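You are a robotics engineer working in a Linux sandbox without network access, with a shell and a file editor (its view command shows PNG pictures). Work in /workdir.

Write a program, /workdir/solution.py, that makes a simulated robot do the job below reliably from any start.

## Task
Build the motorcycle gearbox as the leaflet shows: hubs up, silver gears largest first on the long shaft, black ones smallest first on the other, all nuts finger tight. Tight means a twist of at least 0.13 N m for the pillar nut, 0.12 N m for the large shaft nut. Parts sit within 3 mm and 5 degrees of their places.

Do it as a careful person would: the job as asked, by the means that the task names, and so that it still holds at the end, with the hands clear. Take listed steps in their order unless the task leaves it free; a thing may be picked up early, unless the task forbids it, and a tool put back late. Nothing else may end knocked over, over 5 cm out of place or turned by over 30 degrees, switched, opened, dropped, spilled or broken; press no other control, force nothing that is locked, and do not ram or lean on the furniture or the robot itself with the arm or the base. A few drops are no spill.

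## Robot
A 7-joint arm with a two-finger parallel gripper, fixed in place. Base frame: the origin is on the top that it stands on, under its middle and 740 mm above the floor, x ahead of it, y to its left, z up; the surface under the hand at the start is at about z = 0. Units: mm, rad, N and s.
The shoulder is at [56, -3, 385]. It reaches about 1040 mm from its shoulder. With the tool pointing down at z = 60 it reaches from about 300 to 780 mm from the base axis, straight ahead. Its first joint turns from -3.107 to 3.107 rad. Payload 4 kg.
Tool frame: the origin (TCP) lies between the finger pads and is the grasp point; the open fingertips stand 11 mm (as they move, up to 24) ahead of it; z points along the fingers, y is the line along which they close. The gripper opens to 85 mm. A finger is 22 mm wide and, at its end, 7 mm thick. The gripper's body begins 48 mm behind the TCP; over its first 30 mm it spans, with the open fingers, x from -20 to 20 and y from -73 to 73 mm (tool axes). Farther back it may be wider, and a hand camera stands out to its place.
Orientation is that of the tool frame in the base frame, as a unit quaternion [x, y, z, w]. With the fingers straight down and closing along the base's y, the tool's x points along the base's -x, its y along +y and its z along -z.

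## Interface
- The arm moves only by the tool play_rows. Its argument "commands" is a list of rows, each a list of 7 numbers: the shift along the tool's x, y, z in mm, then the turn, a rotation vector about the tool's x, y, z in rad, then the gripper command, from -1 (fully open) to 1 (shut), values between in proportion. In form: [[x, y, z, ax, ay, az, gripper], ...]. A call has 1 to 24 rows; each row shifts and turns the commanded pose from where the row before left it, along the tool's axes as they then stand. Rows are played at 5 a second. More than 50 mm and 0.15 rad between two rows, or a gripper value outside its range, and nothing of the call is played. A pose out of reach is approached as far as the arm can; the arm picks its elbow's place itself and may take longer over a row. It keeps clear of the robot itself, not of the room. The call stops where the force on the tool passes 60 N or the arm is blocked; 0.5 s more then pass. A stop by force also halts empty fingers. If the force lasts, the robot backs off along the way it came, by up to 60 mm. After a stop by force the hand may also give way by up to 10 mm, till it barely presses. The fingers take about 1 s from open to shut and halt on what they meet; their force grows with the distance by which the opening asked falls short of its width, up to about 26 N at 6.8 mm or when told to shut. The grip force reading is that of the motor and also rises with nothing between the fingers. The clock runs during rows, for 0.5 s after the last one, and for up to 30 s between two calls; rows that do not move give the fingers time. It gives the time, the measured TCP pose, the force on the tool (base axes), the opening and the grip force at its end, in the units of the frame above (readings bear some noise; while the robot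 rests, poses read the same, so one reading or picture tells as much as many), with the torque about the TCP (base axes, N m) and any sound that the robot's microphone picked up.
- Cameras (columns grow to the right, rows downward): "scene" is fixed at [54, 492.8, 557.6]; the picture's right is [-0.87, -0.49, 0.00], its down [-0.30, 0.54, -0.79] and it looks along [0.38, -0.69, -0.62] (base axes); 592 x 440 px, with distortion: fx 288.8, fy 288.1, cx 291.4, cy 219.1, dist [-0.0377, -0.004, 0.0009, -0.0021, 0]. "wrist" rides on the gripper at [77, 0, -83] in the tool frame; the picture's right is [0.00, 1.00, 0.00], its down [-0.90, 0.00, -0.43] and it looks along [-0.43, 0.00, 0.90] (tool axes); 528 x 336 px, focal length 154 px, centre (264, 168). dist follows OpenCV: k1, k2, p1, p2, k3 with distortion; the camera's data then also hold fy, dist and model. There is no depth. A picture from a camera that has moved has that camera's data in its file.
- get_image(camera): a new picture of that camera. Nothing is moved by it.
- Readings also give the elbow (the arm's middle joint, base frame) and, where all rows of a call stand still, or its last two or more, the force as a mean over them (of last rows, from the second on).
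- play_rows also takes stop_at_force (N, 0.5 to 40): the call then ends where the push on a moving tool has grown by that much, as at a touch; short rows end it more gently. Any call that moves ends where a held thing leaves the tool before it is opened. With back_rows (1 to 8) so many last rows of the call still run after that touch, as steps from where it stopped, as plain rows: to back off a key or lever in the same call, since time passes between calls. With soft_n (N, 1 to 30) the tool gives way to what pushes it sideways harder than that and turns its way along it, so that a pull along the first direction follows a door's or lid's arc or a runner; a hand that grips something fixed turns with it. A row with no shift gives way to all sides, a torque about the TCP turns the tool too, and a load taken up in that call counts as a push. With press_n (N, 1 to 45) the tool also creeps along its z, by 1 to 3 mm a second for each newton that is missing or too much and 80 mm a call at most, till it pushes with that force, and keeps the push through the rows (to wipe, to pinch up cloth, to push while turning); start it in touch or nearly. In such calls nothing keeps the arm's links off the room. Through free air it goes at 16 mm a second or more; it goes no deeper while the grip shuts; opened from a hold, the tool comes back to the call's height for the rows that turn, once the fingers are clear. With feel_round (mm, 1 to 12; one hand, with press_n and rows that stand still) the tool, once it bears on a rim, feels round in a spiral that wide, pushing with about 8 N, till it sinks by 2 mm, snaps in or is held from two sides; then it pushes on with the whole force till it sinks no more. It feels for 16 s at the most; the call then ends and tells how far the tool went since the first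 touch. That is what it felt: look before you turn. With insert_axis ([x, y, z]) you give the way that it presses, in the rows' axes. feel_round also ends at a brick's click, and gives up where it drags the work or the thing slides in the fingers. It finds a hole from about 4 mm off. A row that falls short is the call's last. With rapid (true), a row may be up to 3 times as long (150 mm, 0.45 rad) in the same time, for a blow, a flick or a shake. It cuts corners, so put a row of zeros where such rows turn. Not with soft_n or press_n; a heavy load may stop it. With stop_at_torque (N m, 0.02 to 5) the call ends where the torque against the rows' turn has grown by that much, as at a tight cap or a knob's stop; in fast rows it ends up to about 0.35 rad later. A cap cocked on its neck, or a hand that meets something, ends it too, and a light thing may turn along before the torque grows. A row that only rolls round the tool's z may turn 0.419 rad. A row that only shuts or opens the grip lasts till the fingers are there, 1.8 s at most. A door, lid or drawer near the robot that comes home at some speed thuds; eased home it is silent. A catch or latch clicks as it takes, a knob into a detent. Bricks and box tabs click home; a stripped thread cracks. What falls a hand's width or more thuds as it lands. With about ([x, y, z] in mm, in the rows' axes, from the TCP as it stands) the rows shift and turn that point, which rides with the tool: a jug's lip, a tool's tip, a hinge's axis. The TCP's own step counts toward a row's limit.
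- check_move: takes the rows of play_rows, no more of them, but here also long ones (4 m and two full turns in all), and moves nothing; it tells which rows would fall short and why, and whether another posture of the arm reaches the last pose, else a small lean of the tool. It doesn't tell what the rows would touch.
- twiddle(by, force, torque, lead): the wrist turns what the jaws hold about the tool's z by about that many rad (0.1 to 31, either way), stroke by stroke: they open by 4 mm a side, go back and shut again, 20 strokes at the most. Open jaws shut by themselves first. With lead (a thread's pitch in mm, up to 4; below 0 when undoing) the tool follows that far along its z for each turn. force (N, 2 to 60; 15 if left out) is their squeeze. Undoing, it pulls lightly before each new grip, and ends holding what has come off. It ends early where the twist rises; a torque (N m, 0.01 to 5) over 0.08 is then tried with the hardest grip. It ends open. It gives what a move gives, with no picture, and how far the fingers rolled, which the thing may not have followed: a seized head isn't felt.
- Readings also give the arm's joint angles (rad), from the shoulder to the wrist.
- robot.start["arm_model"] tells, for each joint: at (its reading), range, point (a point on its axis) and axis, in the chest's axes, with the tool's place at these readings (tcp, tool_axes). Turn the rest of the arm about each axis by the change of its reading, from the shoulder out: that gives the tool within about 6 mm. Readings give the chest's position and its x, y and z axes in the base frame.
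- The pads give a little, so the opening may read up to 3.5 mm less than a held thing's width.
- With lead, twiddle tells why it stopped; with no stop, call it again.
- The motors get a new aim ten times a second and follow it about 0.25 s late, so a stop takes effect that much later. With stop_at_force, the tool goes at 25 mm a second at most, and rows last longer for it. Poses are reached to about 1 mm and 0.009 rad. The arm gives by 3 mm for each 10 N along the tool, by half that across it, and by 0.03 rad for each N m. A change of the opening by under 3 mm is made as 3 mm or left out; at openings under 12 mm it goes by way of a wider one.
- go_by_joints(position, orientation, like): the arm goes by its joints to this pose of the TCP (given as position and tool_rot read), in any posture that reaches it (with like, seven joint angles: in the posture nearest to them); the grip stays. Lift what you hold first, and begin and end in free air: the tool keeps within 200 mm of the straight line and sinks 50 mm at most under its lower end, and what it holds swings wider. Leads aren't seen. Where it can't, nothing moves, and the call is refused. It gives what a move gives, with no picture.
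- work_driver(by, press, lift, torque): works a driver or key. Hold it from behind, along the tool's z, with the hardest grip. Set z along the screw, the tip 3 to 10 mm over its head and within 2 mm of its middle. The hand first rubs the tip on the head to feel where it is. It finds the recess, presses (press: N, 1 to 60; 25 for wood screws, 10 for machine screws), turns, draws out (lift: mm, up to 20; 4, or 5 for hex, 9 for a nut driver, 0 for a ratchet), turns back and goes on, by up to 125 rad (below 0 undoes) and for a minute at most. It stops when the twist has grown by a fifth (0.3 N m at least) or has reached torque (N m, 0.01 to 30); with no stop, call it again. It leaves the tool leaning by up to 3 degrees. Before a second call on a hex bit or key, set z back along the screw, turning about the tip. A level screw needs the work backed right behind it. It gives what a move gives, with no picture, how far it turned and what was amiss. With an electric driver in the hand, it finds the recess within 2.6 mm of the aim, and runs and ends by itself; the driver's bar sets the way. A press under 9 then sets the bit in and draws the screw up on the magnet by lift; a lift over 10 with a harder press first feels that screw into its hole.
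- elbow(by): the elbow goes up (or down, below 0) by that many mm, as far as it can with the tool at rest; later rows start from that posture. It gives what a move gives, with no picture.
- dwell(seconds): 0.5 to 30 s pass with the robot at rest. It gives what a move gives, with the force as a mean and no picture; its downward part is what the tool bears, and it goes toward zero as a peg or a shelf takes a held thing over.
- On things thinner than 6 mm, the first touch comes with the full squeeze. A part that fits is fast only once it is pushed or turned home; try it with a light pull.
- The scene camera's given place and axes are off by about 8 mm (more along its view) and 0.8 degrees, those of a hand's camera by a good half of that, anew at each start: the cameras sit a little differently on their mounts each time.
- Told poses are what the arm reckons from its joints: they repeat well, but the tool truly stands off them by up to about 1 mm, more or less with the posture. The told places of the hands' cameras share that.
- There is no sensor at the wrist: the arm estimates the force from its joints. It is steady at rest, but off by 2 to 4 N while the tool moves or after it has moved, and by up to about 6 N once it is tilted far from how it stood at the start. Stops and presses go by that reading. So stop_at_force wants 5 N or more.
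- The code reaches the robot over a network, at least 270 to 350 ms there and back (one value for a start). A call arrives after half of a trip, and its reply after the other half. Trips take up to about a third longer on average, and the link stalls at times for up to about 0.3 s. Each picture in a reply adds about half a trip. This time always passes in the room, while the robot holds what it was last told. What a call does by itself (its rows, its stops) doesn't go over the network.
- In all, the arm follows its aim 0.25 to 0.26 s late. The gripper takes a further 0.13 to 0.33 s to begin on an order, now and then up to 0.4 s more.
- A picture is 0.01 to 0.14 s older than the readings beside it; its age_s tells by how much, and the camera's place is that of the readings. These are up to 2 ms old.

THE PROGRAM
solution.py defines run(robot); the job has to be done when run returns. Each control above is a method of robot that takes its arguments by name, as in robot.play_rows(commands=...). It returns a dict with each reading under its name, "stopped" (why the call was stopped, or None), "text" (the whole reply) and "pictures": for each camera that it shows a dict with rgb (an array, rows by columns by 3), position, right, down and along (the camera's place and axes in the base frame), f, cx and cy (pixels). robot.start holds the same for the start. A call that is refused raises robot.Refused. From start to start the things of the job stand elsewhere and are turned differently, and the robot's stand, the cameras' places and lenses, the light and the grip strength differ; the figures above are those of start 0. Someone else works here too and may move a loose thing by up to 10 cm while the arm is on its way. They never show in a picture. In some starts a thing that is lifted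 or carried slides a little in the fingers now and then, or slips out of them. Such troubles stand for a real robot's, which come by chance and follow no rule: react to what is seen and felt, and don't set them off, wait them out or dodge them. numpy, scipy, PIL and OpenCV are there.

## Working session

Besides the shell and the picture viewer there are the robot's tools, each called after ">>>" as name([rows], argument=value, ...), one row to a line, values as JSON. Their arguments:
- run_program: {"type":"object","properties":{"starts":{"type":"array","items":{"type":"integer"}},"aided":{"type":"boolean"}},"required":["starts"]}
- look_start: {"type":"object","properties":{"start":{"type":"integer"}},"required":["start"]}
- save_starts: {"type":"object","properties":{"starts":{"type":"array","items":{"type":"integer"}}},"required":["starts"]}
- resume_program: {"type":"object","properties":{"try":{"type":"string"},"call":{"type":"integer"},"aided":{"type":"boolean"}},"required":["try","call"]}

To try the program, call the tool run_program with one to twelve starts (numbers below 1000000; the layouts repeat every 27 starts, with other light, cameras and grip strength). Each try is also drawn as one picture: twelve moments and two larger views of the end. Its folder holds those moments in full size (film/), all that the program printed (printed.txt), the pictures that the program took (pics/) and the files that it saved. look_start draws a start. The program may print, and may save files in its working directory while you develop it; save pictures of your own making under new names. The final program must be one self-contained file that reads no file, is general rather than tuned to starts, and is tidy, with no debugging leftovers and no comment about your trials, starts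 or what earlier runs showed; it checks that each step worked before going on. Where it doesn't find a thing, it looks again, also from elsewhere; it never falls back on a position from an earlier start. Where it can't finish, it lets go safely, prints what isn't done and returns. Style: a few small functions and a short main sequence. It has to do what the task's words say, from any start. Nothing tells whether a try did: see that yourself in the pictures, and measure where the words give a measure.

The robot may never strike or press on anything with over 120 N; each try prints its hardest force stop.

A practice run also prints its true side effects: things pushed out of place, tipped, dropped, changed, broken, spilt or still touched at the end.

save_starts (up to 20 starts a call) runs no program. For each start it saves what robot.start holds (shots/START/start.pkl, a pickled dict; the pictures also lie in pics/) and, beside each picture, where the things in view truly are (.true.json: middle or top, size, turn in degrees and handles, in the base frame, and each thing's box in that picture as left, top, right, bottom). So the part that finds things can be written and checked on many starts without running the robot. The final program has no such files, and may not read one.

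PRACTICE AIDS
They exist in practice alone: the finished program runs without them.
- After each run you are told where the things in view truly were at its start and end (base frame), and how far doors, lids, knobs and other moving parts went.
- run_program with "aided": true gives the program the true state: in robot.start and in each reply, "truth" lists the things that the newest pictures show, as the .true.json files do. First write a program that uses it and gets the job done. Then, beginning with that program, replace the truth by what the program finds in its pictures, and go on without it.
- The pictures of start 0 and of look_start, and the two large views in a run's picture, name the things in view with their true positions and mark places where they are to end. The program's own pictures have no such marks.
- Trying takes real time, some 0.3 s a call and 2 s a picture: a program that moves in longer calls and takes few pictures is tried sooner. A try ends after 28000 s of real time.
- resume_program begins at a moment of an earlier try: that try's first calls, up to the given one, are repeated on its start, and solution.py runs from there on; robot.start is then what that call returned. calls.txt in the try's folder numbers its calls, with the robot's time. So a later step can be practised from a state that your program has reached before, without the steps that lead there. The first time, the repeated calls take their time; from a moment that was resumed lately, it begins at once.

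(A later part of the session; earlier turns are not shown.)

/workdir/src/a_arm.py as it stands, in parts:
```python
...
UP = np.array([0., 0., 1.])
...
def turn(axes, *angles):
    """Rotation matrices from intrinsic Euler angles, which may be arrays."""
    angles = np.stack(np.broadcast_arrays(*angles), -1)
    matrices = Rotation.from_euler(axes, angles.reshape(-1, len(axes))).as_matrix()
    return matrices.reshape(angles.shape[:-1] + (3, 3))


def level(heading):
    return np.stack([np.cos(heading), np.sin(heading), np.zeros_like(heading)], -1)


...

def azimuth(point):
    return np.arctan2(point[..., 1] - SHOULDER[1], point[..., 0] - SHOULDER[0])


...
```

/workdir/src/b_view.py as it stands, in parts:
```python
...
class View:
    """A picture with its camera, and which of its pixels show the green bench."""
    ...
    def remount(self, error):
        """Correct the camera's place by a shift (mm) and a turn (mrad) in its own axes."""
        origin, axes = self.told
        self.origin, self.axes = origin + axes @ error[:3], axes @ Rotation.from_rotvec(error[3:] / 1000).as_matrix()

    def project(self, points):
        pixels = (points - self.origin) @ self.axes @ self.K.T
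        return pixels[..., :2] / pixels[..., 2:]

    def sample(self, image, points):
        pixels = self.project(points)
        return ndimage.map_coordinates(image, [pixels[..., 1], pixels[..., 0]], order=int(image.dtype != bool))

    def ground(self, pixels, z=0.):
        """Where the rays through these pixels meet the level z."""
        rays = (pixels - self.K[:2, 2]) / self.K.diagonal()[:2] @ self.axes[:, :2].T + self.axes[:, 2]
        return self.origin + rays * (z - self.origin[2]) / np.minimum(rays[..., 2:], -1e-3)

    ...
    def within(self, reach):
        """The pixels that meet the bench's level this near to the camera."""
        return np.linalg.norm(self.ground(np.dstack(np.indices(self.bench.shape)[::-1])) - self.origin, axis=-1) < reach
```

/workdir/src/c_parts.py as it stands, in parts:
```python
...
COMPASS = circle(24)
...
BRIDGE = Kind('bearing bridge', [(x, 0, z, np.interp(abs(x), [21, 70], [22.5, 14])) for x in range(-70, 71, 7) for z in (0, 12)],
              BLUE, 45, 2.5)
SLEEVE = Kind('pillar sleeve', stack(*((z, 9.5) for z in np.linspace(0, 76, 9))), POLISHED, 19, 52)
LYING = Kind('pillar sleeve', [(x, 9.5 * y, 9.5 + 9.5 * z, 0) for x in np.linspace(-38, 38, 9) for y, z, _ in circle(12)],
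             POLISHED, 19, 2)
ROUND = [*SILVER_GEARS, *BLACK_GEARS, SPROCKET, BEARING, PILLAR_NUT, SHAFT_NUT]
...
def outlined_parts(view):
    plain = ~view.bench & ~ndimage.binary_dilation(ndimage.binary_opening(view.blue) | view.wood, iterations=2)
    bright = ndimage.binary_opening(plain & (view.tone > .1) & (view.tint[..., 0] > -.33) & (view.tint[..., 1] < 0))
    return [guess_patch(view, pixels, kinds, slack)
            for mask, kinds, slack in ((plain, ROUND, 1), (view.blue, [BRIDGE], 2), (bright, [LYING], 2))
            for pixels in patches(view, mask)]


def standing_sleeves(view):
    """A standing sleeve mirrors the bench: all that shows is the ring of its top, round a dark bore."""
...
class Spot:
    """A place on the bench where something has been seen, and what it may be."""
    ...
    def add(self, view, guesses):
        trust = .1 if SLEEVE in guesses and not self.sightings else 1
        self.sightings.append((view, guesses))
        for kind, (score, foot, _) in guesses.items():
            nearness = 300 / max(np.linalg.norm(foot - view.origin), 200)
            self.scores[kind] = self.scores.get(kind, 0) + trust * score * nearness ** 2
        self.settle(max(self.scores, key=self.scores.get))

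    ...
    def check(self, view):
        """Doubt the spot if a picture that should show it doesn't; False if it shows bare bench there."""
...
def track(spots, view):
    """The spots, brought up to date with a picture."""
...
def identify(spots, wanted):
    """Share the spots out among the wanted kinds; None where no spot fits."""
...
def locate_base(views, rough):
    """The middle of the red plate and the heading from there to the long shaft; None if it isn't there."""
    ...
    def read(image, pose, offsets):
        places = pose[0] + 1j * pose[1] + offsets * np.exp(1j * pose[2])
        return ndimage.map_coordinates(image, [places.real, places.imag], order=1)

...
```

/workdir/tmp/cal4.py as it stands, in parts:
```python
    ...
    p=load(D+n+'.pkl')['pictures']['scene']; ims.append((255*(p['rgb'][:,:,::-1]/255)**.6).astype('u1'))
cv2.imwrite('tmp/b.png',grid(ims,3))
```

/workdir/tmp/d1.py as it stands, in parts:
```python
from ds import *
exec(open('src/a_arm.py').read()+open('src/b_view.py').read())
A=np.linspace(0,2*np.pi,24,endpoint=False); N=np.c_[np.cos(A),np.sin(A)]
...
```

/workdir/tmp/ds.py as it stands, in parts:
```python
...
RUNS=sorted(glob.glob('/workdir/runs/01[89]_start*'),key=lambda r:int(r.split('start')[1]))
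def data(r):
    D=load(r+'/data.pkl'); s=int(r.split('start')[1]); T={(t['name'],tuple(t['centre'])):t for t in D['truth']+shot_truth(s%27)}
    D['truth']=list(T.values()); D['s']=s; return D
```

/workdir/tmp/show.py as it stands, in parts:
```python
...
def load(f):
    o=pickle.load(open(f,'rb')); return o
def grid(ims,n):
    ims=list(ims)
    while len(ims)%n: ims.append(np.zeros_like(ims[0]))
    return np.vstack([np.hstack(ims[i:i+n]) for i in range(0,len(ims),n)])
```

```bash
cd /workdir; cat src/b_view.py src/d_space.py
```

```text
# ---------------------------------------------------------------- pictures

class View:
    """A picture with its camera, and which of its pixels show the green bench."""

    def __init__(self, picture):
        self.f = picture['f']
        self.K = np.array([[self.f, 0, picture['cx'] - .5], [0, picture.get('fy', self.f), picture['cy'] - .5], [0, 0, 1]])
        self.rgb = picture['rgb'].astype('f4')
        if 'dist' in picture:
            self.rgb = cv2.undistort(self.rgb, self.K, np.array(picture['dist'], float))
        self.told = np.array(picture['position']), np.array([picture['right'], picture['down'], picture['along']]).T
        self.origin, self.axes = self.told
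        log = np.log(cv2.GaussianBlur(self.rgb, (0, 0), .7) + 4)
        tint = log[..., 1:2] - log[..., ::2]
        green = np.median(tint[(tint > .05).all(-1)], 0)
        for _ in range(3):
            green = np.median(tint[np.linalg.norm(tint - green, axis=-1) < .1], 0)
        self.tint, self.light = tint - green, np.log(self.rgb.mean(-1) + 4)
        self.bench = np.linalg.norm(self.tint, axis=-1) < .11
        for _ in range(2):
            weight = self.bench.astype('f4') + 1e-4
            self.tone = self.light - cv2.GaussianBlur(self.light * weight, (0, 0), 12) / cv2.GaussianBlur(weight, (0, 0), 12)
            self.bench &= self.tone > -.5
        self.red = (self.tint[..., 0] < -.45) & (self.tint[..., 1] < 0)
        self.blue = (self.tint[..., 0] > .1) & (self.tint[..., 1] < -.3)
        self.wood = ndimage.binary_opening((self.tint[..., 0] < -.42) & (self.tint[..., 1] > .12), np.ones((7, 7)))
        rows, columns = np.indices(self.bench.shape)
        self.fingers = (rows > 178) & (abs(columns - self.K[0, 2]) < rows - 125)

    def remount(self, error):
        """Correct the camera's place by a shift (mm) and a turn (mrad) in its own axes."""
        origin, axes = self.told
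        self.origin, self.axes = origin + axes @ error[:3], axes @ Rotation.from_rotvec(error[3:] / 1000).as_matrix()

    def project(self, points):
        pixels = (points - self.origin) @ self.axes @ self.K.T
        return pixels[..., :2] / pixels[..., 2:]

    def sample(self, image, points):
        pixels = self.project(points)
        return ndimage.map_coordinates(image, [pixels[..., 1], pixels[..., 0]], order=int(image.dtype != bool))

    def ground(self, pixels, z=0.):
        """Where the rays through these pixels meet the level z."""
        rays = (pixels - self.K[:2, 2]) / self.K.diagonal()[:2] @ self.axes[:, :2].T + self.axes[:, 2]
        return self.origin + rays * (z - self.origin[2]) / np.minimum(rays[..., 2:], -1e-3)

    def flatten(self, image, z, corner, cell, shape):
        """The image as it falls on the level z; rows run along x, columns along y."""
        grid = np.c_[[0, cell, 0], [cell, 0, 0], np.r_[corner, z] - self.origin]
        return cv2.warpPerspective(image, self.K @ self.axes.T @ grid, shape[::-1],
                                   flags=cv2.INTER_LINEAR | cv2.WARP_INVERSE_MAP)

    def within(self, reach):
        """The pixels that meet the bench's level this near to the camera."""
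        return np.linalg.norm(self.ground(np.dstack(np.indices(self.bench.shape)[::-1])) - self.origin, axis=-1) < reach

# ---------------------------------------------------------------- keeping clear

def tip_ahead(opening):
    return np.interp(opening, [26, 45, 62, 85], [TIP, 21.8, 18.3, 11])


def hand_boxes(shut, wide):
    """The hand, with the jaws anywhere between two openings, as rounded boxes (low, high, radius; mirrored in y)."""
    tip, inner, outer = tip_ahead(shut), shut / 2, wide / 2
    return [((-11, inner, tip - 38), (11, outer + 7, tip), 0),
            ((-16, inner + 2, -80), (16, min(outer + 29, 71), tip - 40), 3),
            ((-18, -40, -80), (18, 40, -50), 2),
            ((-14, -14, -325), (14, 14, -105), 32),
            ((-57, -20, -120), (-33, 20, -80), 4),
            ((66, -15, -115), (100, 15, -80), 6),
            ((35, -46, -162), (80, 46, -140), 6)]


def clearance(balls, boxes, p, R, elbow):
    """For each pose, the least gap from the hand and forearm to the bench and the balls (x, y, z, radius)."""
    spread = np.linalg.norm(p - p.mean(0), axis=1).max()
    balls = balls[np.linalg.norm(balls[:, :3] - p.mean(0), axis=1) < spread + 500]
    gaps = []
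    for p, R, elbow in zip(p, R, elbow):
        local = (balls[:, :3] - p) @ R
        wrist, fore = np.array([0, 0, -HAND]), (elbow - p) @ R + [0, 0, HAND]
        along = np.clip((local - wrist) @ fore / FOREARM ** 2, 0, 1)
        beside = np.linalg.norm(local - wrist - along[:, None] * fore, axis=1) - balls[:, 3] - 55
        gap = np.min(beside[balls[:, 2] < 300], initial=99)
        local[:, 1] = abs(local[:, 1])
        near = (abs(local[:, 0]) < 170) & (local[:, 1] < 130) & (local[:, 2] < 130)
        local, radii = local[near], balls[near, 3]
        for index, (low, high, radius) in enumerate(boxes):
            outside = np.maximum(low - local, local - high)
            distance = np.linalg.norm(np.maximum(outside, 0), axis=1) + np.minimum(outside.max(1), 0)
            gap = np.min(distance - radii - radius, initial=gap)
            if index:
                gap = min(gap, p[2] + np.minimum(R[2] * low, R[2] * high).sum() - radius)
        gaps.append(gap)
    return np.array(gaps)


class Space:
    """The room over the bench: a cell counts as solid until the bench has been seen through it."""
    CELL, CORNER, SHAPE = 8., np.array([-700., -1000.]), (226, 251)
    LEVELS = np.arange(4., 280., CELL)

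    def __init__(self):
        self.solid = np.ones((len(self.LEVELS), *self.SHAPE), bool)
        self.places = self.CORNER + self.CELL * np.dstack(np.indices(self.SHAPE))
        self.votes = np.zeros(self.SHAPE)
        self.seen_from = np.full(self.SHAPE, np.inf)

    def away(self, point):
        return np.linalg.norm(self.places - point[:2], axis=-1)

    def carve(self, view):
        def flat(mask, z=0.):
            return view.flatten(mask.astype('u1'), z, self.CORNER, self.CELL, self.SHAPE) > 0
        seen = flat(view.within(800))
        self.votes += seen * np.where(flat(view.bench), 1, -1) / (self.away(view.origin) + 100)
        self.seen_from[seen] = np.minimum(self.seen_from, self.away(view.origin))[seen]
        through = ndimage.binary_erosion(view.bench & view.within(900), np.ones((5, 5)))
        for solid, z in zip(self.solid, self.LEVELS[self.LEVELS < view.origin[2] - 30]):
            solid &= ~flat(through, z)

    def forget(self, centre, radius):
        """Empty the cells round a thing whose shape is known."""
        self.solid[:, self.away(centre) < radius] = False

    def inland(self):
        """How far each place lies inside the outline of the bench."""
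        green = ndimage.binary_opening(self.votes > 0, iterations=4)
        outline = cv2.convexHull(np.argwhere(green)[:, ::-1].astype('i4'))
        inside = cv2.fillConvexPoly(np.zeros(self.SHAPE, 'u1'), outline, 1)
        return self.CELL * ndimage.distance_transform_edt(inside)

    def balls(self):
        """The surface of whatever stands on the bench, overhanging by 45 degrees at most."""
        solid = self.solid.copy()
        solid[0] &= self.inland() > 40
        for below, layer in zip(solid, solid[1:]):
            layer &= ndimage.maximum_filter(below, 3)
        level, row, column = np.nonzero(solid & ~ndimage.binary_erosion(solid))
        return np.c_[self.places[row, column], self.LEVELS[level], np.full(len(level), 3.)]
```

```bash
cd /workdir; cat src/c_parts.py
```

```text
# ---------------------------------------------------------------- the parts

def circle(count):
    return level(np.linspace(0, 2 * np.pi, count, endpoint=False))


def stack(*discs):
    return [(0, 0, z, radius) for z, radius in discs]


class Kind:
    """A part. Its shape is the hull of level discs (x, y, z, radius); it is gripped across `width`,
    with the fingertips no lower than `floor`."""

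    def __init__(self, name, discs, colour, width, floor, teeth=0):
        self.name, self.discs, self.colour = name, np.array(discs, float), colour
        self.width, self.floor, self.teeth = width, floor, teeth
        self.radius = np.max(np.hypot(*self.discs[:, :2].T) + self.discs[:, 3])
        self.height = self.discs[:, 2].max()
        points = self.discs[:, None, :3] + self.discs[:, None, 3:] * np.vstack([COMPASS, COMPASS[::2] / 2])
        self.points = points.reshape(-1, 3)[np.unique(points.reshape(-1, 3) // 4, axis=0, return_index=True)[1]]

    def balls(self, foot, yaw):
        return np.c_[foot + self.points @ turn('Z', yaw).T, np.full(len(self.points), .5)]


def gear(name, teeth, colour, shadow):
    hub = min(13, teeth - 3)
    return Kind(name, stack((-shadow, teeth + 1), (10, teeth + 1), (18, hub)), colour, 2 * hub, 10.8, teeth)


COMPASS = circle(24)
# Colours: brightness, green over red, green over blue, all set against the bench; then the edge's blur (px).
SILVER, STEEL, BLACK = (.68, -.2, -.14, -.1), (.15, -.21, -.14, .1), (-.58, -.19, -.12, -.45)
BRASS, RED, BLUE, POLISHED = (.38, -.34, .25, 1.2), (.47, -.48, -.09, .3), (.3, .22, -.62, .5), (.9, -.19, -.14, -.6)
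SILVER_GEARS = [gear(f'{size} silver gear', teeth, SILVER, -1)
                for size, teeth in (('largest', 30), ('large', 26), ('small', 22), ('smallest', 18))]
BLACK_GEARS = [gear(f'{size} black gear', teeth, BLACK, teeth / 8)
               for size, teeth in (('smallest', 12), ('small', 16), ('large', 20), ('largest', 24))]
SPROCKET = Kind('front sprocket', stack((0, 29.5), (4.5, 29.5), (16, 13)), STEEL, 26, 9, 14)
BEARING = Kind('shaft bearing', stack((3.5, 16), (9, 16)), RED, 32, 2)
PILLAR_NUT = Kind('pillar nut', stack((-2, 10), (11, 9)), BRASS, 17, 3)
SHAFT_NUT = Kind('large shaft nut', stack((-2.5, 13), (11, 12)), BLACK, 22, 3)
BRIDGE = Kind('bearing bridge', [(x, 0, z, np.interp(abs(x), [21, 70], [22.5, 14])) for x in range(-70, 71, 7) for z in (0, 12)],
              BLUE, 45, 2.5)
SLEEVE = Kind('pillar sleeve', stack(*((z, 9.5) for z in np.linspace(0, 76, 9))), POLISHED, 19, 52)
LYING = Kind('pillar sleeve', [(x, 9.5 * y, 9.5 + 9.5 * z, 0) for x in np.linspace(-38, 38, 9) for y, z, _ in circle(12)],
             POLISHED, 19, 2)
ROUND = [*SILVER_GEARS, *BLACK_GEARS, SPROCKET, BEARING, PILLAR_NUT, SHAFT_NUT]


def fit_outline(view, pixels, kind):
    """Lay a kind's shape over a patch of pixels: its foot, its yaw, and how far size and shape are off (px)."""
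    support = (view.ground(cv2.convexHull(pixels)[:, 0]) @ COMPASS.T).max(0)
    foot, yaw = 2 * support @ COMPASS / len(COMPASS), np.angle(support @ (COMPASS @ [1, 1j, 0]) ** 2) / 2
    scale = view.origin[2] / (view.origin[2] - kind.discs[:, 2:3])
    for _ in range(4):
        arms = kind.discs[:, :2] @ level(yaw + np.array([0, np.pi / 2]))
        reach = (view.origin + (foot + arms - view.origin) * scale) @ COMPASS.T + kind.discs[:, 3:] * scale
        outer, misses = reach.argmax(0), support - reach.max(0)
        slopes = scale[outer] * np.c_[COMPASS[:, :2], np.cross(arms[outer], COMPASS)[:, 2], np.ones(len(COMPASS))]
        step = np.linalg.lstsq(slopes, misses, rcond=None)[0]
        foot, yaw = foot + [*step[:2], 0], yaw + step[2]
    pixel = np.linalg.norm(foot - view.origin) / view.f
    return foot, yaw, step[3] / pixel, np.std(misses - slopes @ step) / pixel


def toothing(view, foot, kind):
    """How plainly the rim shows just this kind's number of teeth."""
    rim = foot + 7 * UP + np.array([(kind.radius - inset) * circle(128) for inset in (0, 1, 2)])
    power = abs(np.fft.rfft(view.sample(view.light, rim).mean(0))) ** 2
    return np.clip(np.sqrt(power[kind.teeth] / (np.delete(power, kind.teeth)[8:33].mean() + 1e-6)) - 2, 0, 4)


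def patches(view, mask):
    """The pixels (column, row) of each patch of the mask that is wholly in view."""
    inside = ndimage.binary_erosion(view.within(750))
    labels, _ = ndimage.label(mask, np.ones((3, 3)))
    for label, box in enumerate(ndimage.find_objects(labels), 1):
        pixels = np.argwhere(labels[box] == label) + [box[0].start, box[1].start]
        if len(pixels) > 15 and inside[tuple(pixels.T)].all():
            yield pixels[:, ::-1].astype('i4')


def guess_patch(view, pixels, kinds, slack):
    """What a patch could be, by colour, size, shape and teeth: {kind: (score, foot, yaw)}."""
    tone, tint = view.tone[pixels[:, 1], pixels[:, 0]], view.tint[pixels[:, 1], pixels[:, 0]]
    colour = np.array([np.percentile(tone, 85), max(np.percentile(tint[:, 0], 10), -.5), np.median(tint[:, 1])])
    guesses = {}
    for kind in kinds:
        score = 14 - np.sum(((colour - kind.colour[:3]) / [.27, .08, .08] / slack) ** 2)
        if score > 0:
            foot, yaw, size, shape = fit_outline(view, pixels, kind)
            score -= (((size - kind.colour[3]) / .55) ** 2 + (shape / .5) ** 2) / slack ** 2
        if score > 0:
            guesses[kind] = score + (2 * toothing(view, foot, kind) if kind.teeth else 0), foot, yaw
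    return guesses


def outlined_parts(view):
    plain = ~view.bench & ~ndimage.binary_dilation(ndimage.binary_opening(view.blue) | view.wood, iterations=2)
    bright = ndimage.binary_opening(plain & (view.tone > .1) & (view.tint[..., 0] > -.33) & (view.tint[..., 1] < 0))
    return [guess_patch(view, pixels, kinds, slack)
            for mask, kinds, slack in ((plain, ROUND, 1), (view.blue, [BRIDGE], 2), (bright, [LYING], 2))
            for pixels in patches(view, mask)]


def standing_sleeves(view):
    """A standing sleeve mirrors the bench: all that shows is the ring of its top, round a dark bore."""
    cell = max(view.origin[2] - SLEEVE.height, 150) / 280
    corner = view.origin[:2] - 250 * cell
    clear = ndimage.binary_erosion(view.within(600) & ~view.fingers, iterations=6).astype('u1')
    light, clear = (view.flatten(image, SLEEVE.height, corner, cell, (501, 501)) for image in (view.light, clear))
    light, bore = (cv2.GaussianBlur(light, (0, 0), blur / cell) for blur in (.8, 1.7))
    ring, outside = (np.array([cv2.warpAffine(light, np.c_[np.eye(2), way[:2] * radius / cell], light.shape)
                               for way in circle(12)]) for radius in (7.7, 12.5))
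    rim = (ring - outside).mean(0)
    match = np.minimum(np.sort(ring, 0)[1] - bore, 3 * rim) * clear
    window = np.argwhere(np.ones((2 * int(3 / cell) + 1,) * 2)) - int(3 / cell)
    for peak in np.argwhere((match > .3) & (match == ndimage.maximum_filter(match, int(20 / cell)))):
        near = np.clip(peak + window, 0, 500)
        weights = np.maximum(rim[tuple(near.T)] - .8 * rim[tuple(near.T)].max(), 0)
        yield {SLEEVE: (min(15 * match[tuple(peak)], 12), np.r_[corner + cell * weights @ near / weights.sum(), 0], 0.)}


class Spot:
    """A place on the bench where something has been seen, and what it may be."""

    def __init__(self, family):
        self.family, self.scores, self.sightings = family, {}, []
        self.kind = self.foot = self.yaw = None

    def add(self, view, guesses):
        trust = .1 if SLEEVE in guesses and not self.sightings else 1
        self.sightings.append((view, guesses))
        for kind, (score, foot, _) in guesses.items():
            nearness = 300 / max(np.linalg.norm(foot - view.origin), 200)
            self.scores[kind] = self.scores.get(kind, 0) + trust * score * nearness ** 2
        self.settle(max(self.scores, key=self.scores.get))

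    def settle(self, kind):
        """Take it for this kind, and place it by the latest close sighting, else by the closest."""
        origins, feet, yaws = map(np.array, zip(*((view.origin, *guesses[kind][1:])
                                                  for view, guesses in self.sightings[::-1] if kind in guesses)))
        best = np.maximum(np.linalg.norm(feet - origins, axis=1), 260).argmin()
        if kind is SLEEVE:  # it may stand on something flat
            rays = feet + kind.height * UP - origins
            tries = [feet + rays * rise / rays[:, 2:] for rise in (0, 6, 12)]
            feet = min(tries, key=lambda hits: abs(hits - np.median(hits, 0)).mean() + hits[0, 2] / 50)
        self.kind, self.foot, self.yaw = kind, feet[best], yaws[best]

    def check(self, view):
        """Doubt the spot if a picture that should show it doesn't; False if it shows bare bench there."""
        probes = self.foot + self.kind.height * UP + np.vstack([r * circle(8) for r in np.linspace(3, .8 * self.kind.radius, 4)])
        ray = probes.mean(0) - view.origin
        if self.sightings[-1][0] is view or ray @ view.axes[:, 2] < 50 or np.linalg.norm(ray) > 600:
            return True
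        if view.sample(~view.fingers, probes).all() and ray[2] < -.8 * max(np.linalg.norm(ray), 120):
            self.scores = {kind: .7 * score for kind, score in self.scores.items()}
        return not view.sample(view.bench, probes).all()


def track(spots, view):
    """The spots, brought up to date with a picture."""
    for guesses in filter(None, (*outlined_parts(view), *standing_sleeves(view))):
        kind = max(guesses, key=lambda kind: guesses[kind][0])
        family = ROUND if kind in ROUND else kind
        near = [s for s in spots if s.family is family and np.linalg.norm((s.foot - guesses[kind][1])[:2]) < 15]
        spots = spots + [Spot(family)] * (not near)
        (near or spots)[-1].add(view, guesses)
    return [spot for spot in spots if spot.check(view)]


def identify(spots, wanted):
    """Share the spots out among the wanted kinds; None where no spot fits."""
    forms = [[LYING if kind is SLEEVE and spot.family is LYING else kind for spot in spots] for kind in wanted]
    scores = np.array([[spot.scores.get(form, 0) for form, spot in zip(row, spots)] + [3.5] * len(wanted) for row in forms])
    found = [None] * len(wanted)
    for row, column in zip(*linear_sum_assignment(np.log(scores + 1), maximize=True)) if wanted else ():
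        if column < len(spots):
            found[row] = spots[column]
            found[row].settle(forms[row][column])
    return found


def mount_error(spots):
    """The error of the hand camera's mount that makes all sightings of each part agree best."""
    sightings = [(index, view, guesses[spot.kind][1] + 6 * UP) for index, spot in enumerate(spots)
                 for view, guesses in spot.sightings if spot.kind in guesses and spot.kind in ROUND]
    if not sightings:
        raise Trouble('no parts in sight')
    part, views, points = zip(*sightings)
    origins, axes = map(np.array, zip(*(view.told for view in views)))
    rays = np.array([(point - view.origin) @ view.axes for view, point in zip(views, points)])
    weights = 1 / (.3 + (np.linalg.norm(rays, axis=1, keepdims=True) / 400) ** 2)
    share = np.equal.outer(part, part) * weights.T ** 2

    def misses(error):
        starts = origins + axes @ error[:3]
        ways = np.einsum('nij,nj->ni', axes, Rotation.from_rotvec(error[3:] / 1000).apply(rays))
        hits = (starts + ways * (6 - starts[:, 2:]) / ways[:, 2:])[:, :2]
        return np.r_[(weights * (hits - share @ hits / share.sum(1, keepdims=True))).ravel(), error / 10]
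    return least_squares(misses, np.zeros(6), loss='soft_l1', f_scale=.7).x


def locate_base(views, rough):
    """The middle of the red plate and the heading from there to the long shaft; None if it isn't there."""
    corner, red, bench = rough[:2] - 200, 1e-6, 1e-6
    for view in views:
        weight = (300 / np.linalg.norm(view.origin - rough)) ** 4 * view.within(650)
        reds, greens = ([view.flatten((mask * weight).astype('f4'), z, corner, 1, (400, 400)) for z in (0, 6)]
                        for mask in (view.red, view.bench))
        red, bench = red + np.minimum(*reds), bench + np.maximum(*greens)
    labels, count = ndimage.label(ndimage.binary_opening(bench < red + .02, iterations=3))
    if not count:
        return None
    plate = labels == 1 + np.argmax(ndimage.sum(red, labels, np.arange(count) + 1))
    middle, sides, angle = cv2.minAreaRect(np.argwhere(plate).astype('i4'))

    def read(image, pose, offsets):
        places = pose[0] + 1j * pose[1] + offsets * np.exp(1j * pose[2])
        return ndimage.map_coordinates(image, [places.real, places.imag], order=1)

    edges = np.r_[np.linspace(-110, 110, 45) + 55j, 117 + 1j * np.linspace(-50, 50, 21)]
    outward = np.where(edges.real < 117, 1j, 1)
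    edges, outward = np.r_[edges, -edges], np.r_[outward, -outward]
    share = ndimage.gaussian_filter(bench / (red + bench), 1.5)
    fit = least_squares(lambda pose: read(share, pose, edges + pose[3] * outward) - .5,
                        [*middle, np.radians(angle + 90 * (sides[1] > sides[0])), 1],
                        x_scale=[1, 1, .01, 1], loss='soft_l1', f_scale=.1)
    if np.median(abs(fit.fun)) > .2 or abs(fit.x[3]) > 3 or read(red, fit.x, edges - 4 * outward).mean() < .05:
        return None
    flanks = (np.arange(25, 55) + np.array([[44j], [-44j]])).ravel()  # the casting is wider by the long shaft
    return np.r_[corner + fit.x[:2], 0], fit.x[2] + np.pi * (read(red, fit.x, flanks).sum() > read(red, fit.x, -flanks).sum())
```

```bash
cd /workdir; cat tmp/collect.py; cat tmp/ds.py tmp/d5.py tmp/d13.py tmp/d7.py tmp/lay.py
```

```text
class Hand(Arm):
    def __init__(self, robot):
        super().__init__(robot); self.space=Space(); self.extra=np.zeros((0,4)); self.views=[]
    def obstacles(self): return np.vstack([self.space.balls(), self.extra, [[-55,165,z,35] for z in range(100,1000,25)], [[60,0,z,55] for z in range(100,440,25)]])
    def look(self):
        o=self.robot.get_image(camera='wrist'); v=View(o['pictures']['wrist']); self.space.carve(v); self.truth=o.get('truth'); 
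        self.views.append(dict(pic=o['pictures']['wrist'],truth=o.get('truth'),tag=self.tag,p=self.measured()[0],q=self.joints())); return v
    def travel(self, p, R):
        balls, boxes = self.obstacles(), hand_boxes(0, self.opening)
        start, goal, routes = self.joints(), posture(p, R)[0], []
        for rise in (None, 30, 80, 140, 200):
            stops = [start, goal]
            if rise:
                level = min(max(self.p[2], p[2]) + rise, 380)
                stops[1:1] = [posture(np.r_[P[:2], level], A)[0] for P, A in ((self.p, self.R), (p, R)) if P[2] < level - 20]
            path = np.vstack([np.linspace(a, b, 14) for a, b in zip(stops, stops[1:])])
            gaps = clearance(balls, boxes, *pose_at(path))
            routes.append((gaps.min(), len(routes), stops))
            if gaps.min() > min(30, gaps[0] - 4, gaps[-1] - 4): break
        gap, n, stops = max(routes, key=lambda r: r[0])
        t=self.now['clock']
        for a, b in zip(stops, stops[1:]):
            for q in np.linspace(a, b, int(abs(a[0] - b[0])) + 2)[1:]:
                if not self.swing(q): print('  FAILED', q.round(2), self.now['text'][-300:], file=LOG); return False
        print(f'  travel n={n} gap={gap:.0f} t={self.now["clock"]-t:.1f} dq={(goal-start).round(1)} err={(self.joints()-goal).round(2)}', file=LOG, flush=True)
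        return True
    def swing(self, q):
        p,R,_=pose_at(q)
        if self.by_joints(p,R): return True
        if self.now['stopped']: return False
        a=posture(self.p,self.R)[0]; P,A,_=pose_at(np.linspace(a,q,400))
        step=np.maximum(np.linalg.norm(np.diff(P,axis=0),axis=1)/40,Rotation.from_matrix(A[:-1].swapaxes(1,2)@A[1:]).magnitude()/.12).cumsum()
        idx=np.r_[np.searchsorted(step,np.arange(1,step[-1])),399]; print('  by rows',len(idx),file=LOG)
        return all(self.follow(zip(P[idx[i:i+24]],A[idx[i:i+24]])) for i in range(0,len(idx),24))
    def look_at(self, target, distances, swivel=0):
        heading, lean, distance = (a.ravel() for a in np.meshgrid(azimuth(target) + swivel + np.radians(np.arange(-90, 91, 30)), np.radians([-30, -20, -10, 0, 15, 30, 45, 60]), distances))
        R = tool_axes(heading, lean)
        angle = np.clip(lean, -.14, .26)
        ray = (R @ np.stack([-np.sin(angle), 0 * angle, np.cos(angle)], -1)[..., None])[..., 0]
        p = target - distance[:, None] * ray - R @ CAMERA
        q, spare = posture(p, R)
        cost = 10 * abs(lean) + 30 * abs(lean - angle) + 3 * abs(heading - azimuth(target) - swivel) + distance / 20 + 2 * abs(q[:, 4]) + 20*np.maximum(q[:,0]-1.4,0) + 20*np.maximum(-q[:,1],0)
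        balls, boxes = self.obstacles(), hand_boxes(0, self.opening)
        for i in np.argsort(cost):
            if spare[i] > 0 and clearance(balls, boxes, *pose_at(q[i:i+1]))[0] > 15:
                print(f'look {self.tag} {target.round()} head={np.degrees(heading[i]-azimuth(target)):.0f} lean={np.degrees(lean[i]):.0f} d={distance[i]}', file=LOG)
                return self.look() if self.travel(p[i], R[i]) else None
        print('NO LOOK', self.tag, target, file=LOG)
import pickle, time

def survey(h):
    S=h.space; tried=np.zeros(S.SHAPE,bool); r=S.away(SHOULDER); h.look()
    for n in range(20):
        inner=S.inland()
        gain=ndimage.gaussian_filter(((inner>60)&(S.seen_from>210)&(r<1000)&(r>130))*1.,11)*(inner>120)*(r<900)*(r>260)*(abs(azimuth(S.places))<2.1)*~tried
        if gain.max()<.12: break
        spot=S.places.reshape(-1,2)[np.argmax(gain/(1+S.away(h.p)/400))]; tried|=S.away(spot)<100
        h.look_at(np.r_[spot,0],[420,450,480])
    red=0
    for v in h.views:
        v=View(v['pic']); red=red+v.flatten((v.red&v.within(650)).astype('u1'),0,S.CORNER,S.CELL,S.SHAPE)
    red=ndimage.gaussian_filter(np.minimum(red,8)*(red>2)*(S.inland()>60)*1.,10); return np.r_[S.places.reshape(-1,2)[red.argmax()],0]
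def run(robot):
    global LOG; LOG=open('log.txt','w')
    h=Hand(robot); h.tag='survey'; h.jaws(0); h.line(np.r_[h.p[:2],max(h.p[2],340)]); base=survey(h)
    print('base',base,h.now['clock'],file=LOG)
    T={(t['name'],tuple(t['centre'])):t for v in h.views for t in v['truth']+robot.start['truth']}
    [h.space.forget(np.array(t['centre']),t['size'][0]/2+16) for t in T.values()]; h.space.forget(base,140)
    h.extra=np.array([[*t['centre'][:2],z,12] for t in T.values() for z in np.arange(0,t['foot_top_z'][1],10)]+[[*base[:2],50,100]]); h.tag='base'
    u=base-SHOULDER*[1,1,0]; u/=np.linalg.norm(u); w=np.cross(UP,u)
    for off,sw,d in ((-w*100,-1.6,330),(0*u,-1.6,280),(u*70,0,300),(-u*70,0,330),(0*u,1.6,280),(w*100,1.6,330)): h.look_at(base+off,[d,d+40,d+80,450],sw)
    for t in sorted(T.values(),key=lambda t:azimuth(np.array(t['centre']))):
        h.tag=(t['name'],t['centre']); h.look_at(np.r_[t['centre'][:2],0.],[190,230,280,340,420])
    pickle.dump(dict(views=h.views,scene=robot.start['pictures']['scene'],truth=list(T.values()),base=base),open('data.pkl','wb'))
    print('clock',h.now['clock'],'cpu',time.process_time())
import sys,glob,time,os; sys.path.insert(0,'/workdir/tmp')
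from show import *
from lay import truth as shot_truth
np.set_printoptions(suppress=True,linewidth=200,precision=2)
RUNS=sorted(glob.glob('/workdir/runs/01[89]_start*'),key=lambda r:int(r.split('start')[1]))
def data(r):
    D=load(r+'/data.pkl'); s=int(r.split('start')[1]); T={(t['name'],tuple(t['centre'])):t for t in D['truth']+shot_truth(s%27)}
    D['truth']=list(T.values()); D['s']=s; return D
from ds import *
exec(''.join(open(f'src/{n}.py').read() for n in ('a_arm','b_view','c_parts')))
ALL=[*SILVER_GEARS,*BLACK_GEARS,SLEEVE,SLEEVE,BRIDGE,BEARING,BEARING,PILLAR_NUT,PILLAR_NUT,SPROCKET,SHAFT_NUT]
def report(tag,spots,T):
    F=identify(spots,ALL); bad=[]; es=[]
    for k,f in zip(ALL,F):
        ts=[t for t in T if t['name'].endswith(k.name)]
        if f is None: bad.append(k.name+' MISSING'); continue
        if not ts: continue
        e=min(np.linalg.norm(f.foot[:2]-t['centre'][:2]) for t in ts)
        if e>(13 if 'survey' in tag else 5): bad.append(f'{k.name} off {e:.0f} sc={f.scores[f.kind]:.0f}')
        else: es.append(e)
        if f.kind is SLEEVE and 'survey' not in tag and abs(f.foot[2]-min(ts,key=lambda t:np.linalg.norm(f.foot[:2]-t['centre'][:2]))['foot_top_z'][0])>1: bad.append(f'sleeve z {f.foot[2]}')
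    junk=sorted([(round(s.scores[s.kind]),s.kind.name[-8:]) for s in spots if s not in F])[::-1][:2]
    print(f'  {tag} n={len(spots)} err {np.mean(es):.2f} {np.max(es):.2f} minscore {min((round(f.scores[f.kind]),f.kind.name) for f in F if f)} junk {junk}',*bad); return F
if __name__=='__main__':
  for r in RUNS:
    D=data(r); t0=time.time(); V=[View(w['pic']) for w in D['views']]; tags=[w['tag'] for w in D['views']]; spots=[]
    print(D['s'],tags.count('survey'))
    for v,t in zip(V,tags):
        if t=='survey': spots=track(spots,v)
    report('survey',spots,D['truth'])
    for v,t in zip(V,tags):
        if t=='base': spots=track(spots,v)
    F=identify(spots,ALL); err=mount_error([f for f in F if f]); spots=[]
    for v,t in zip(V,tags):
        v.remount(err)
        if t in('base','survey'): spots=track(spots,v)
    report('calib ',spots,D['truth'])
    for v,t in zip(V,tags):
        if t not in('base','survey'): spots=track(spots,v)
    F=report('close ',spots,D['truth']); e2=mount_error([f for f in F if f]); np.save(r+'/err.npy',[err,e2])
from d5 import *
ims=[]
for r in RUNS:
    D=data(r); err=np.load(r+'/err.npy')[0]; spots=[]
    for w in D['views']:
        if w['tag'] in('base','survey'): v=View(w['pic']); v.remount(err); spots=track(spots,v)
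    S=sorted([s for s in spots if s.family is not ROUND and s.family is not BRIDGE],key=lambda s:-s.scores[s.kind])[:6]
    for s in S:
        real=min(np.linalg.norm(s.foot[:2]-t['centre'][:2]) for t in D['truth'] if 'sleeve' in t['name'])<14
        v,g=s.sightings[-1]; c=g[s.kind][1]+UP*s.kind.height; u=v.project(c); n=int(153*120/np.linalg.norm(c-v.origin))
        im=cv2.resize(cv2.getRectSubPix(v.rgb,(n,n),tuple(map(float,u))),(125,125))[...,::-1].astype('u1').copy()
        cv2.putText(im,f"{'L' if s.kind is LYING else 'R'} {s.scores[s.kind]:.0f} n{len(s.sightings)}",(2,14),0,.5,(0,255,0) if real else (0,0,255),2); ims.append(im)
cv2.imwrite('tmp/a.png',grid(ims,12))
from d5 import *
ims=[]
for r in RUNS:
    D=data(r); err=np.load(r+'/err.npy')[0]; V=[]
    for w in D['views']:
        if w['tag'] not in('base','survey'): continue
        v=View(w['pic']); v.remount(err); v.tag=w['tag']; V.append(v)
    t=time.time(); c,e,sides,bare,fun=locate_base(V,D['base']); t=time.time()-t
    c2,e2,*_=locate_base([v for v in V if v.tag=='survey'],D['base'])
    print(D['s'],c,np.degrees(np.arctan2(e[1],e[0])).round(2),np.array(sides),np.array(bare),'res',np.percentile(fun,[10,50,90]),'survey only',c2-c,np.cross(e,e2)[2].round(4),e@e2>0,round(t,1))
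    n=np.cross(UP,e); a,b=np.meshgrid(np.arange(-12,12,.25),np.arange(-12,12,.25)); row=[]
    for x,z in ((-70,122.5),(-21,116),(21,139),(70,122.5)):
        P=c+z*UP+(a[...,None]+x)*e+b[...,None]*n
        im=np.median([np.dstack([v.sample(v.rgb[...,k],P) for k in (2,1,0)]) for v in V if v.tag=='base' and v.sample(v.within(700)*1.,P).min()>.5] or [np.zeros((96,96,3))],0).astype('u1')
        cv2.circle(im,(48,48),32,(0,0,255),1); im[47:50,47:50]=(255,0,0); row.append(im)
    ims.append(np.hstack(row)); np.save(r+'/base.npy',[c,e])
cv2.imwrite('tmp/a.png',grid(ims,3))
import sys; sys.path.insert(0,'tmp')
from geo import *; from show import grid
import glob
def truth(s):
    out={}
    for f in glob.glob(f'shots/{s}/pics/*.true.json'):
        d=json.load(open(f)); d=d if isinstance(d,list) else d.get('things',d)
        for x in d: out[(x['name'],tuple(x['centre']))]=x
    return list(out.values())
if __name__=='__main__':
  ims=[]
  for s in range(27):
    o=pickle.load(open(f'shots/{s}/start.pkl','rb')); p=o['pictures']['scene']
    im,X,Y=rect(p,-600,1100,-1000,1000,0,8); w,_,_=rect(o['pictures']['wrist'],-600,1100,-1000,1000,0,8)
    im=np.where(im.sum(2,keepdims=True)==0,w,im).copy()
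    T=truth(s); P=np.array([t['centre'] for t in T]); az=np.degrees(np.arctan2(P[:,1],P[:,0]-60)); r=np.hypot(P[:,0]-60,P[:,1])
    d=np.hypot(*(P[:,None,:2]-P[None,:,:2]).T)-(np.array([t['size'][1] for t in T])[:,None]+np.array([t['size'][1] for t in T]))/2; d[np.diag_indices(len(P))]=999
    q=o['position']; print(s,len(T),'az',az.min().round(),az.max().round(),'r',r.min().round(),r.max().round(),'gap',np.sort(d.min(0))[::2][:3].round(),'hand az',round(np.degrees(np.arctan2(q[1],q[0]-60))),round(np.hypot(q[0]-60,q[1])),q[2])
    for c in P: cv2.circle(im,(int((1000-c[1])/8),int((1100-c[0])/8)),1,(0,255,255),-1)
    cv2.circle(im,(125,130),3,(0,0,255),-1); cv2.circle(im,(int((1000-q[1])/8),int((1100-q[0])/8)),3,(255,0,255),1); cv2.putText(im,str(s),(2,14),0,.5,(255,255,255)); ims.append(im)
  cv2.imwrite('tmp/a.png',grid(ims,7))
```

View /workdir/start0/pics/000_scene.png

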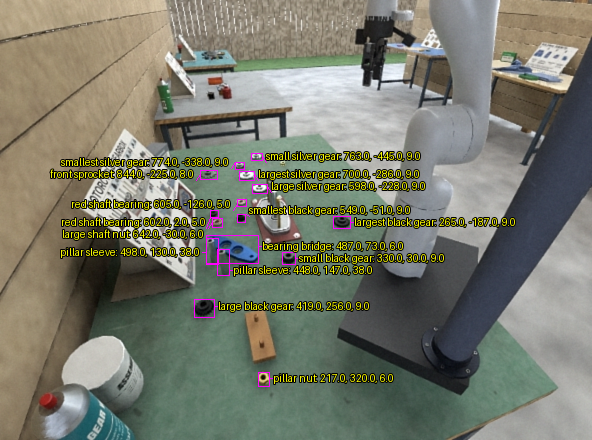

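```bash
cd /workdir; python - <<'E'
import re
s=open('src/c_parts.py').read()
s=s.replace("""    bright = ndimage.binary_opening(plain & (view.tone > .1) & (view.tint[..., 0] > -.33) & (view.tint[..., 1] < 0))
""","""    bright = ndimage.binary_opening(plain & (view.tone > .1) & (view.tint[..., 0] > -.33) & (view.tint[..., 1] < 0))
""")
s=s.replace("""        yield {SLEEVE: (min(15 * match[tuple(peak)], 12), np.r_[corner + cell * weights @ near / weights.sum(), 0], 0.)}
""","""        foot = np.r_[corner + cell * weights @ near / weights.sum(), 0]
        green = view.sample(view.bench, foot + SLEEVE.height * UP + 16 * COMPASS).mean()
        yield {SLEEVE: (min(15 * match[tuple(peak)], 12) * np.clip(2 * green - .4, .1, 1), foot, 0.)}
""")
s=s.replace("""        near = [s for s in spots if s.family is family and np.linalg.norm((s.foot - guesses[kind][1])[:2]) < 15]
        spots = spots + [Spot(family)] * (not near)
        (near or spots)[-1].add(view, guesses)
""","""        foot = guesses[kind][1]
        near = [spot for spot in spots if np.linalg.norm((spot.foot - foot)[:2]) < 15]
        if kind is LYING and (view.sample(view.fingers, foot[None]) or any(spot.family is ROUND for spot in near)):
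            continue
        same = [spot for spot in near if spot.family is family]
        spots = spots + [Spot(family)] * (not same)
        (same or spots)[-1].add(view, guesses)
""")
open('src/c_parts.py','w').write(s)
E
cat > tmp/d13.py <<'E'
from d5 import *
ims=[]
from multiprocessing import Pool
def one(r):
    ims=[]
    D=data(r); err=np.load(r+'/err.npy')[0]; spots=[]; V=[]
    for w in D['views']:
        if w['tag'] in('base','survey'): v=View(w['pic']); v.remount(err); spots=track(spots,v); V.append(v)
    c,yaw=locate_base(V,D['base']); np.save(r+'/base.npy',np.r_[c,yaw])
    ok=lambda s: np.linalg.norm(s.foot[:2])>200 and not (abs((s.foot-c)@turn('Z',yaw))[:2]<[90,35]).all()
    S=sorted([s for s in spots if s.family is not ROUND and s.family is not BRIDGE and ok(s)],key=lambda s:-s.scores[s.kind])[:4]
    for s in S:
        real=min(np.linalg.norm(s.foot[:2]-t['centre'][:2]) for t in D['truth'] if 'sleeve' in t['name'])<14
        v,g=s.sightings[-1]; c=g[s.kind][1]+UP*s.kind.height; u=v.project(c); n=int(153*120/np.linalg.norm(c-v.origin))
        im=cv2.resize(cv2.getRectSubPix(v.rgb,(n,n),tuple(map(float,u))),(125,125))[...,::-1].astype('u1').copy()
        cv2.putText(im,f"{'L' if s.kind is LYING else 'R'} {s.scores[s.kind]:.0f} n{len(s.sightings)}",(2,14),0,.5,(0,255,0) if real else (0,0,255),2); ims.append(im)
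    return ims+[np.zeros((125,125,3),'u1')]*(4-len(ims))
t=time.time()
with Pool(2) as p: ims=sum(p.map(one,RUNS),[])
cv2.imwrite('tmp/a.png',grid(ims,12)); print(time.time()-t,[r[-3:] for r in RUNS])
E
export OMP_NUM_THREADS=1; python tmp/d13.py
```

```text
28.729963064193726 ['109', '111', '112', '114', '115', '116', '118', '120', '121', '124', '126', '130']
```

View /workdir/tmp/a.png

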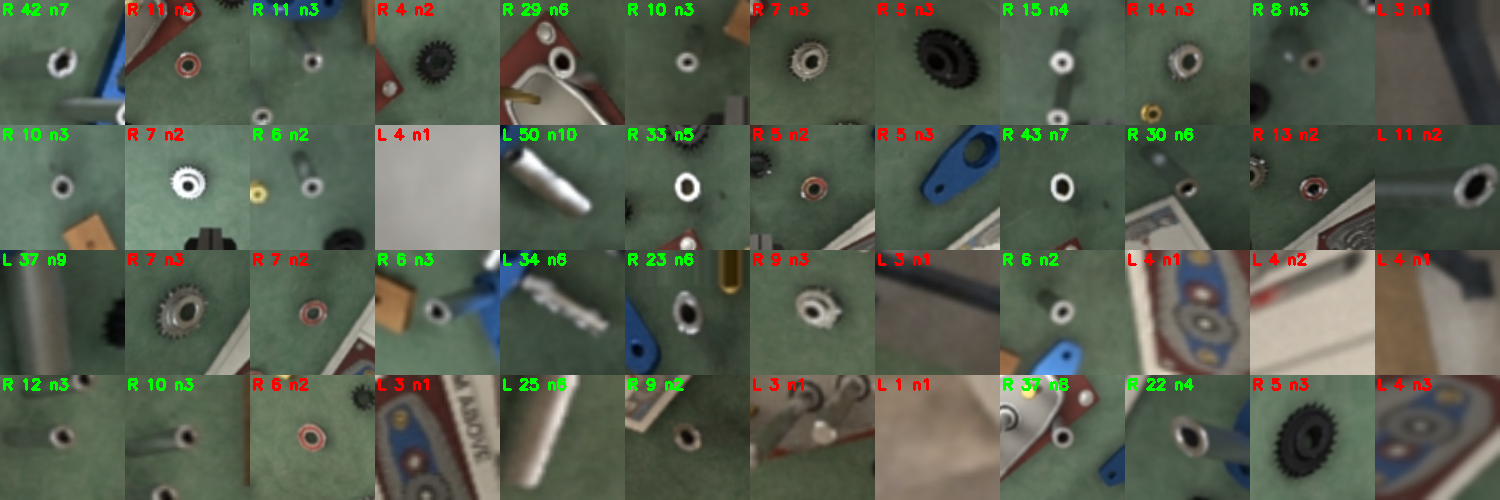

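```bash
cd /workdir; python - <<'E'
s=open('src/c_parts.py').read()
old=s[s.index("def track(spots, view):"):s.index("def identify(")]
new='''def track(spots, view):
    """The spots, brought up to date with a picture."""
    for guesses in filter(None, (*outlined_parts(view), *standing_sleeves(view))):
        kind = max(guesses, key=lambda kind: guesses[kind][0])
        family, foot = ROUND if kind in ROUND else kind, guesses[kind][1]
        behind = view.ground(view.project(foot + kind.height * UP), 14)
        if kind in (SLEEVE, LYING) and any(spot.family is ROUND and apart(spot.foot, behind) < 12 for spot in spots):
            continue
        if kind is not LYING or not view.sample(view.fingers, foot[None]):
            same = [spot for spot in spots if spot.family is family and apart(spot.foot, foot) < 15]
            spots = spots + [Spot(family)] * (not same)
            (same or spots)[-1].add(view, guesses)
    return [spot for spot in spots if spot.check(view)]


'''
s=s.replace(old,new); open('src/c_parts.py','w').write(s)
s=open('src/a_arm.py').read()
s=s.replace('''def azimuth(point):''','''def apart(a, b):
    """Distance on the level."""
    return np.linalg.norm(a[..., :2] - b[..., :2], axis=-1)


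def azimuth(point):''')
open('src/a_arm.py','w').write(s)
E
export OMP_NUM_THREADS=1; python tmp/d13.py
cat > tmp/d14.py <<'E'
from d5 import *
ims=[]
for r in RUNS:
    D=data(r)
    if D['s'] not in (121,114,118): continue
    err=np.load(r+'/err.npy')[0]
    for t in D['truth']:
        if 'sleeve' not in t['name']: continue
        print(D['s'],t['centre'],t['foot_top_z']); row=[]
        c=np.r_[t['centre'][:2],t['foot_top_z'][1]]
        for w in D['views']:
            if w['tag'] not in('base','survey'): continue
            v=View(w['pic']); v.remount(err); d=np.linalg.norm(c-v.origin)
            if d>600 or not v.sample(v.within(700),c[None]): continue
            u=v.project(c); n=int(153*120/d); g=[x[SLEEVE][0] for x in standing_sleeves(v) if apart(x[SLEEVE][1],c)<10]
            im=cv2.resize(cv2.getRectSubPix(v.rgb,(n,n),tuple(map(float,u))),(110,110))[...,::-1].astype('u1').copy()
            cv2.putText(im,f"{d:.0f} {g[0] if g else 0:.1f}",(2,14),0,.5,(0,255,255),1); row.append((d,im))
        row=[im for d,im in sorted(row,key=lambda x:x[0])]
        ims+=(row+[np.zeros((110,110,3),'u1')]*12)[:12]
cv2.imwrite('tmp/b.png',grid(ims,12))
E
python tmp/d14.py
```

```text
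31.173115491867065 ['109', '111', '112', '114', '115', '116', '118', '120', '121', '124', '126', '130']
114 [139.0, 415.0, 38.0] [0.0, 76.0]
114 [376.0, 583.0, 38.0] [0.0, 76.0]
118 [421.0, 421.0, 50.0] [12.0, 88.0]
118 [485.0, 417.0, 10.0] [-3.0, 22.0]
121 [159.0, 112.0, 38.0] [0.0, 76.0]
121 [301.0, 349.0, 38.0] [0.0, 76.0]
```

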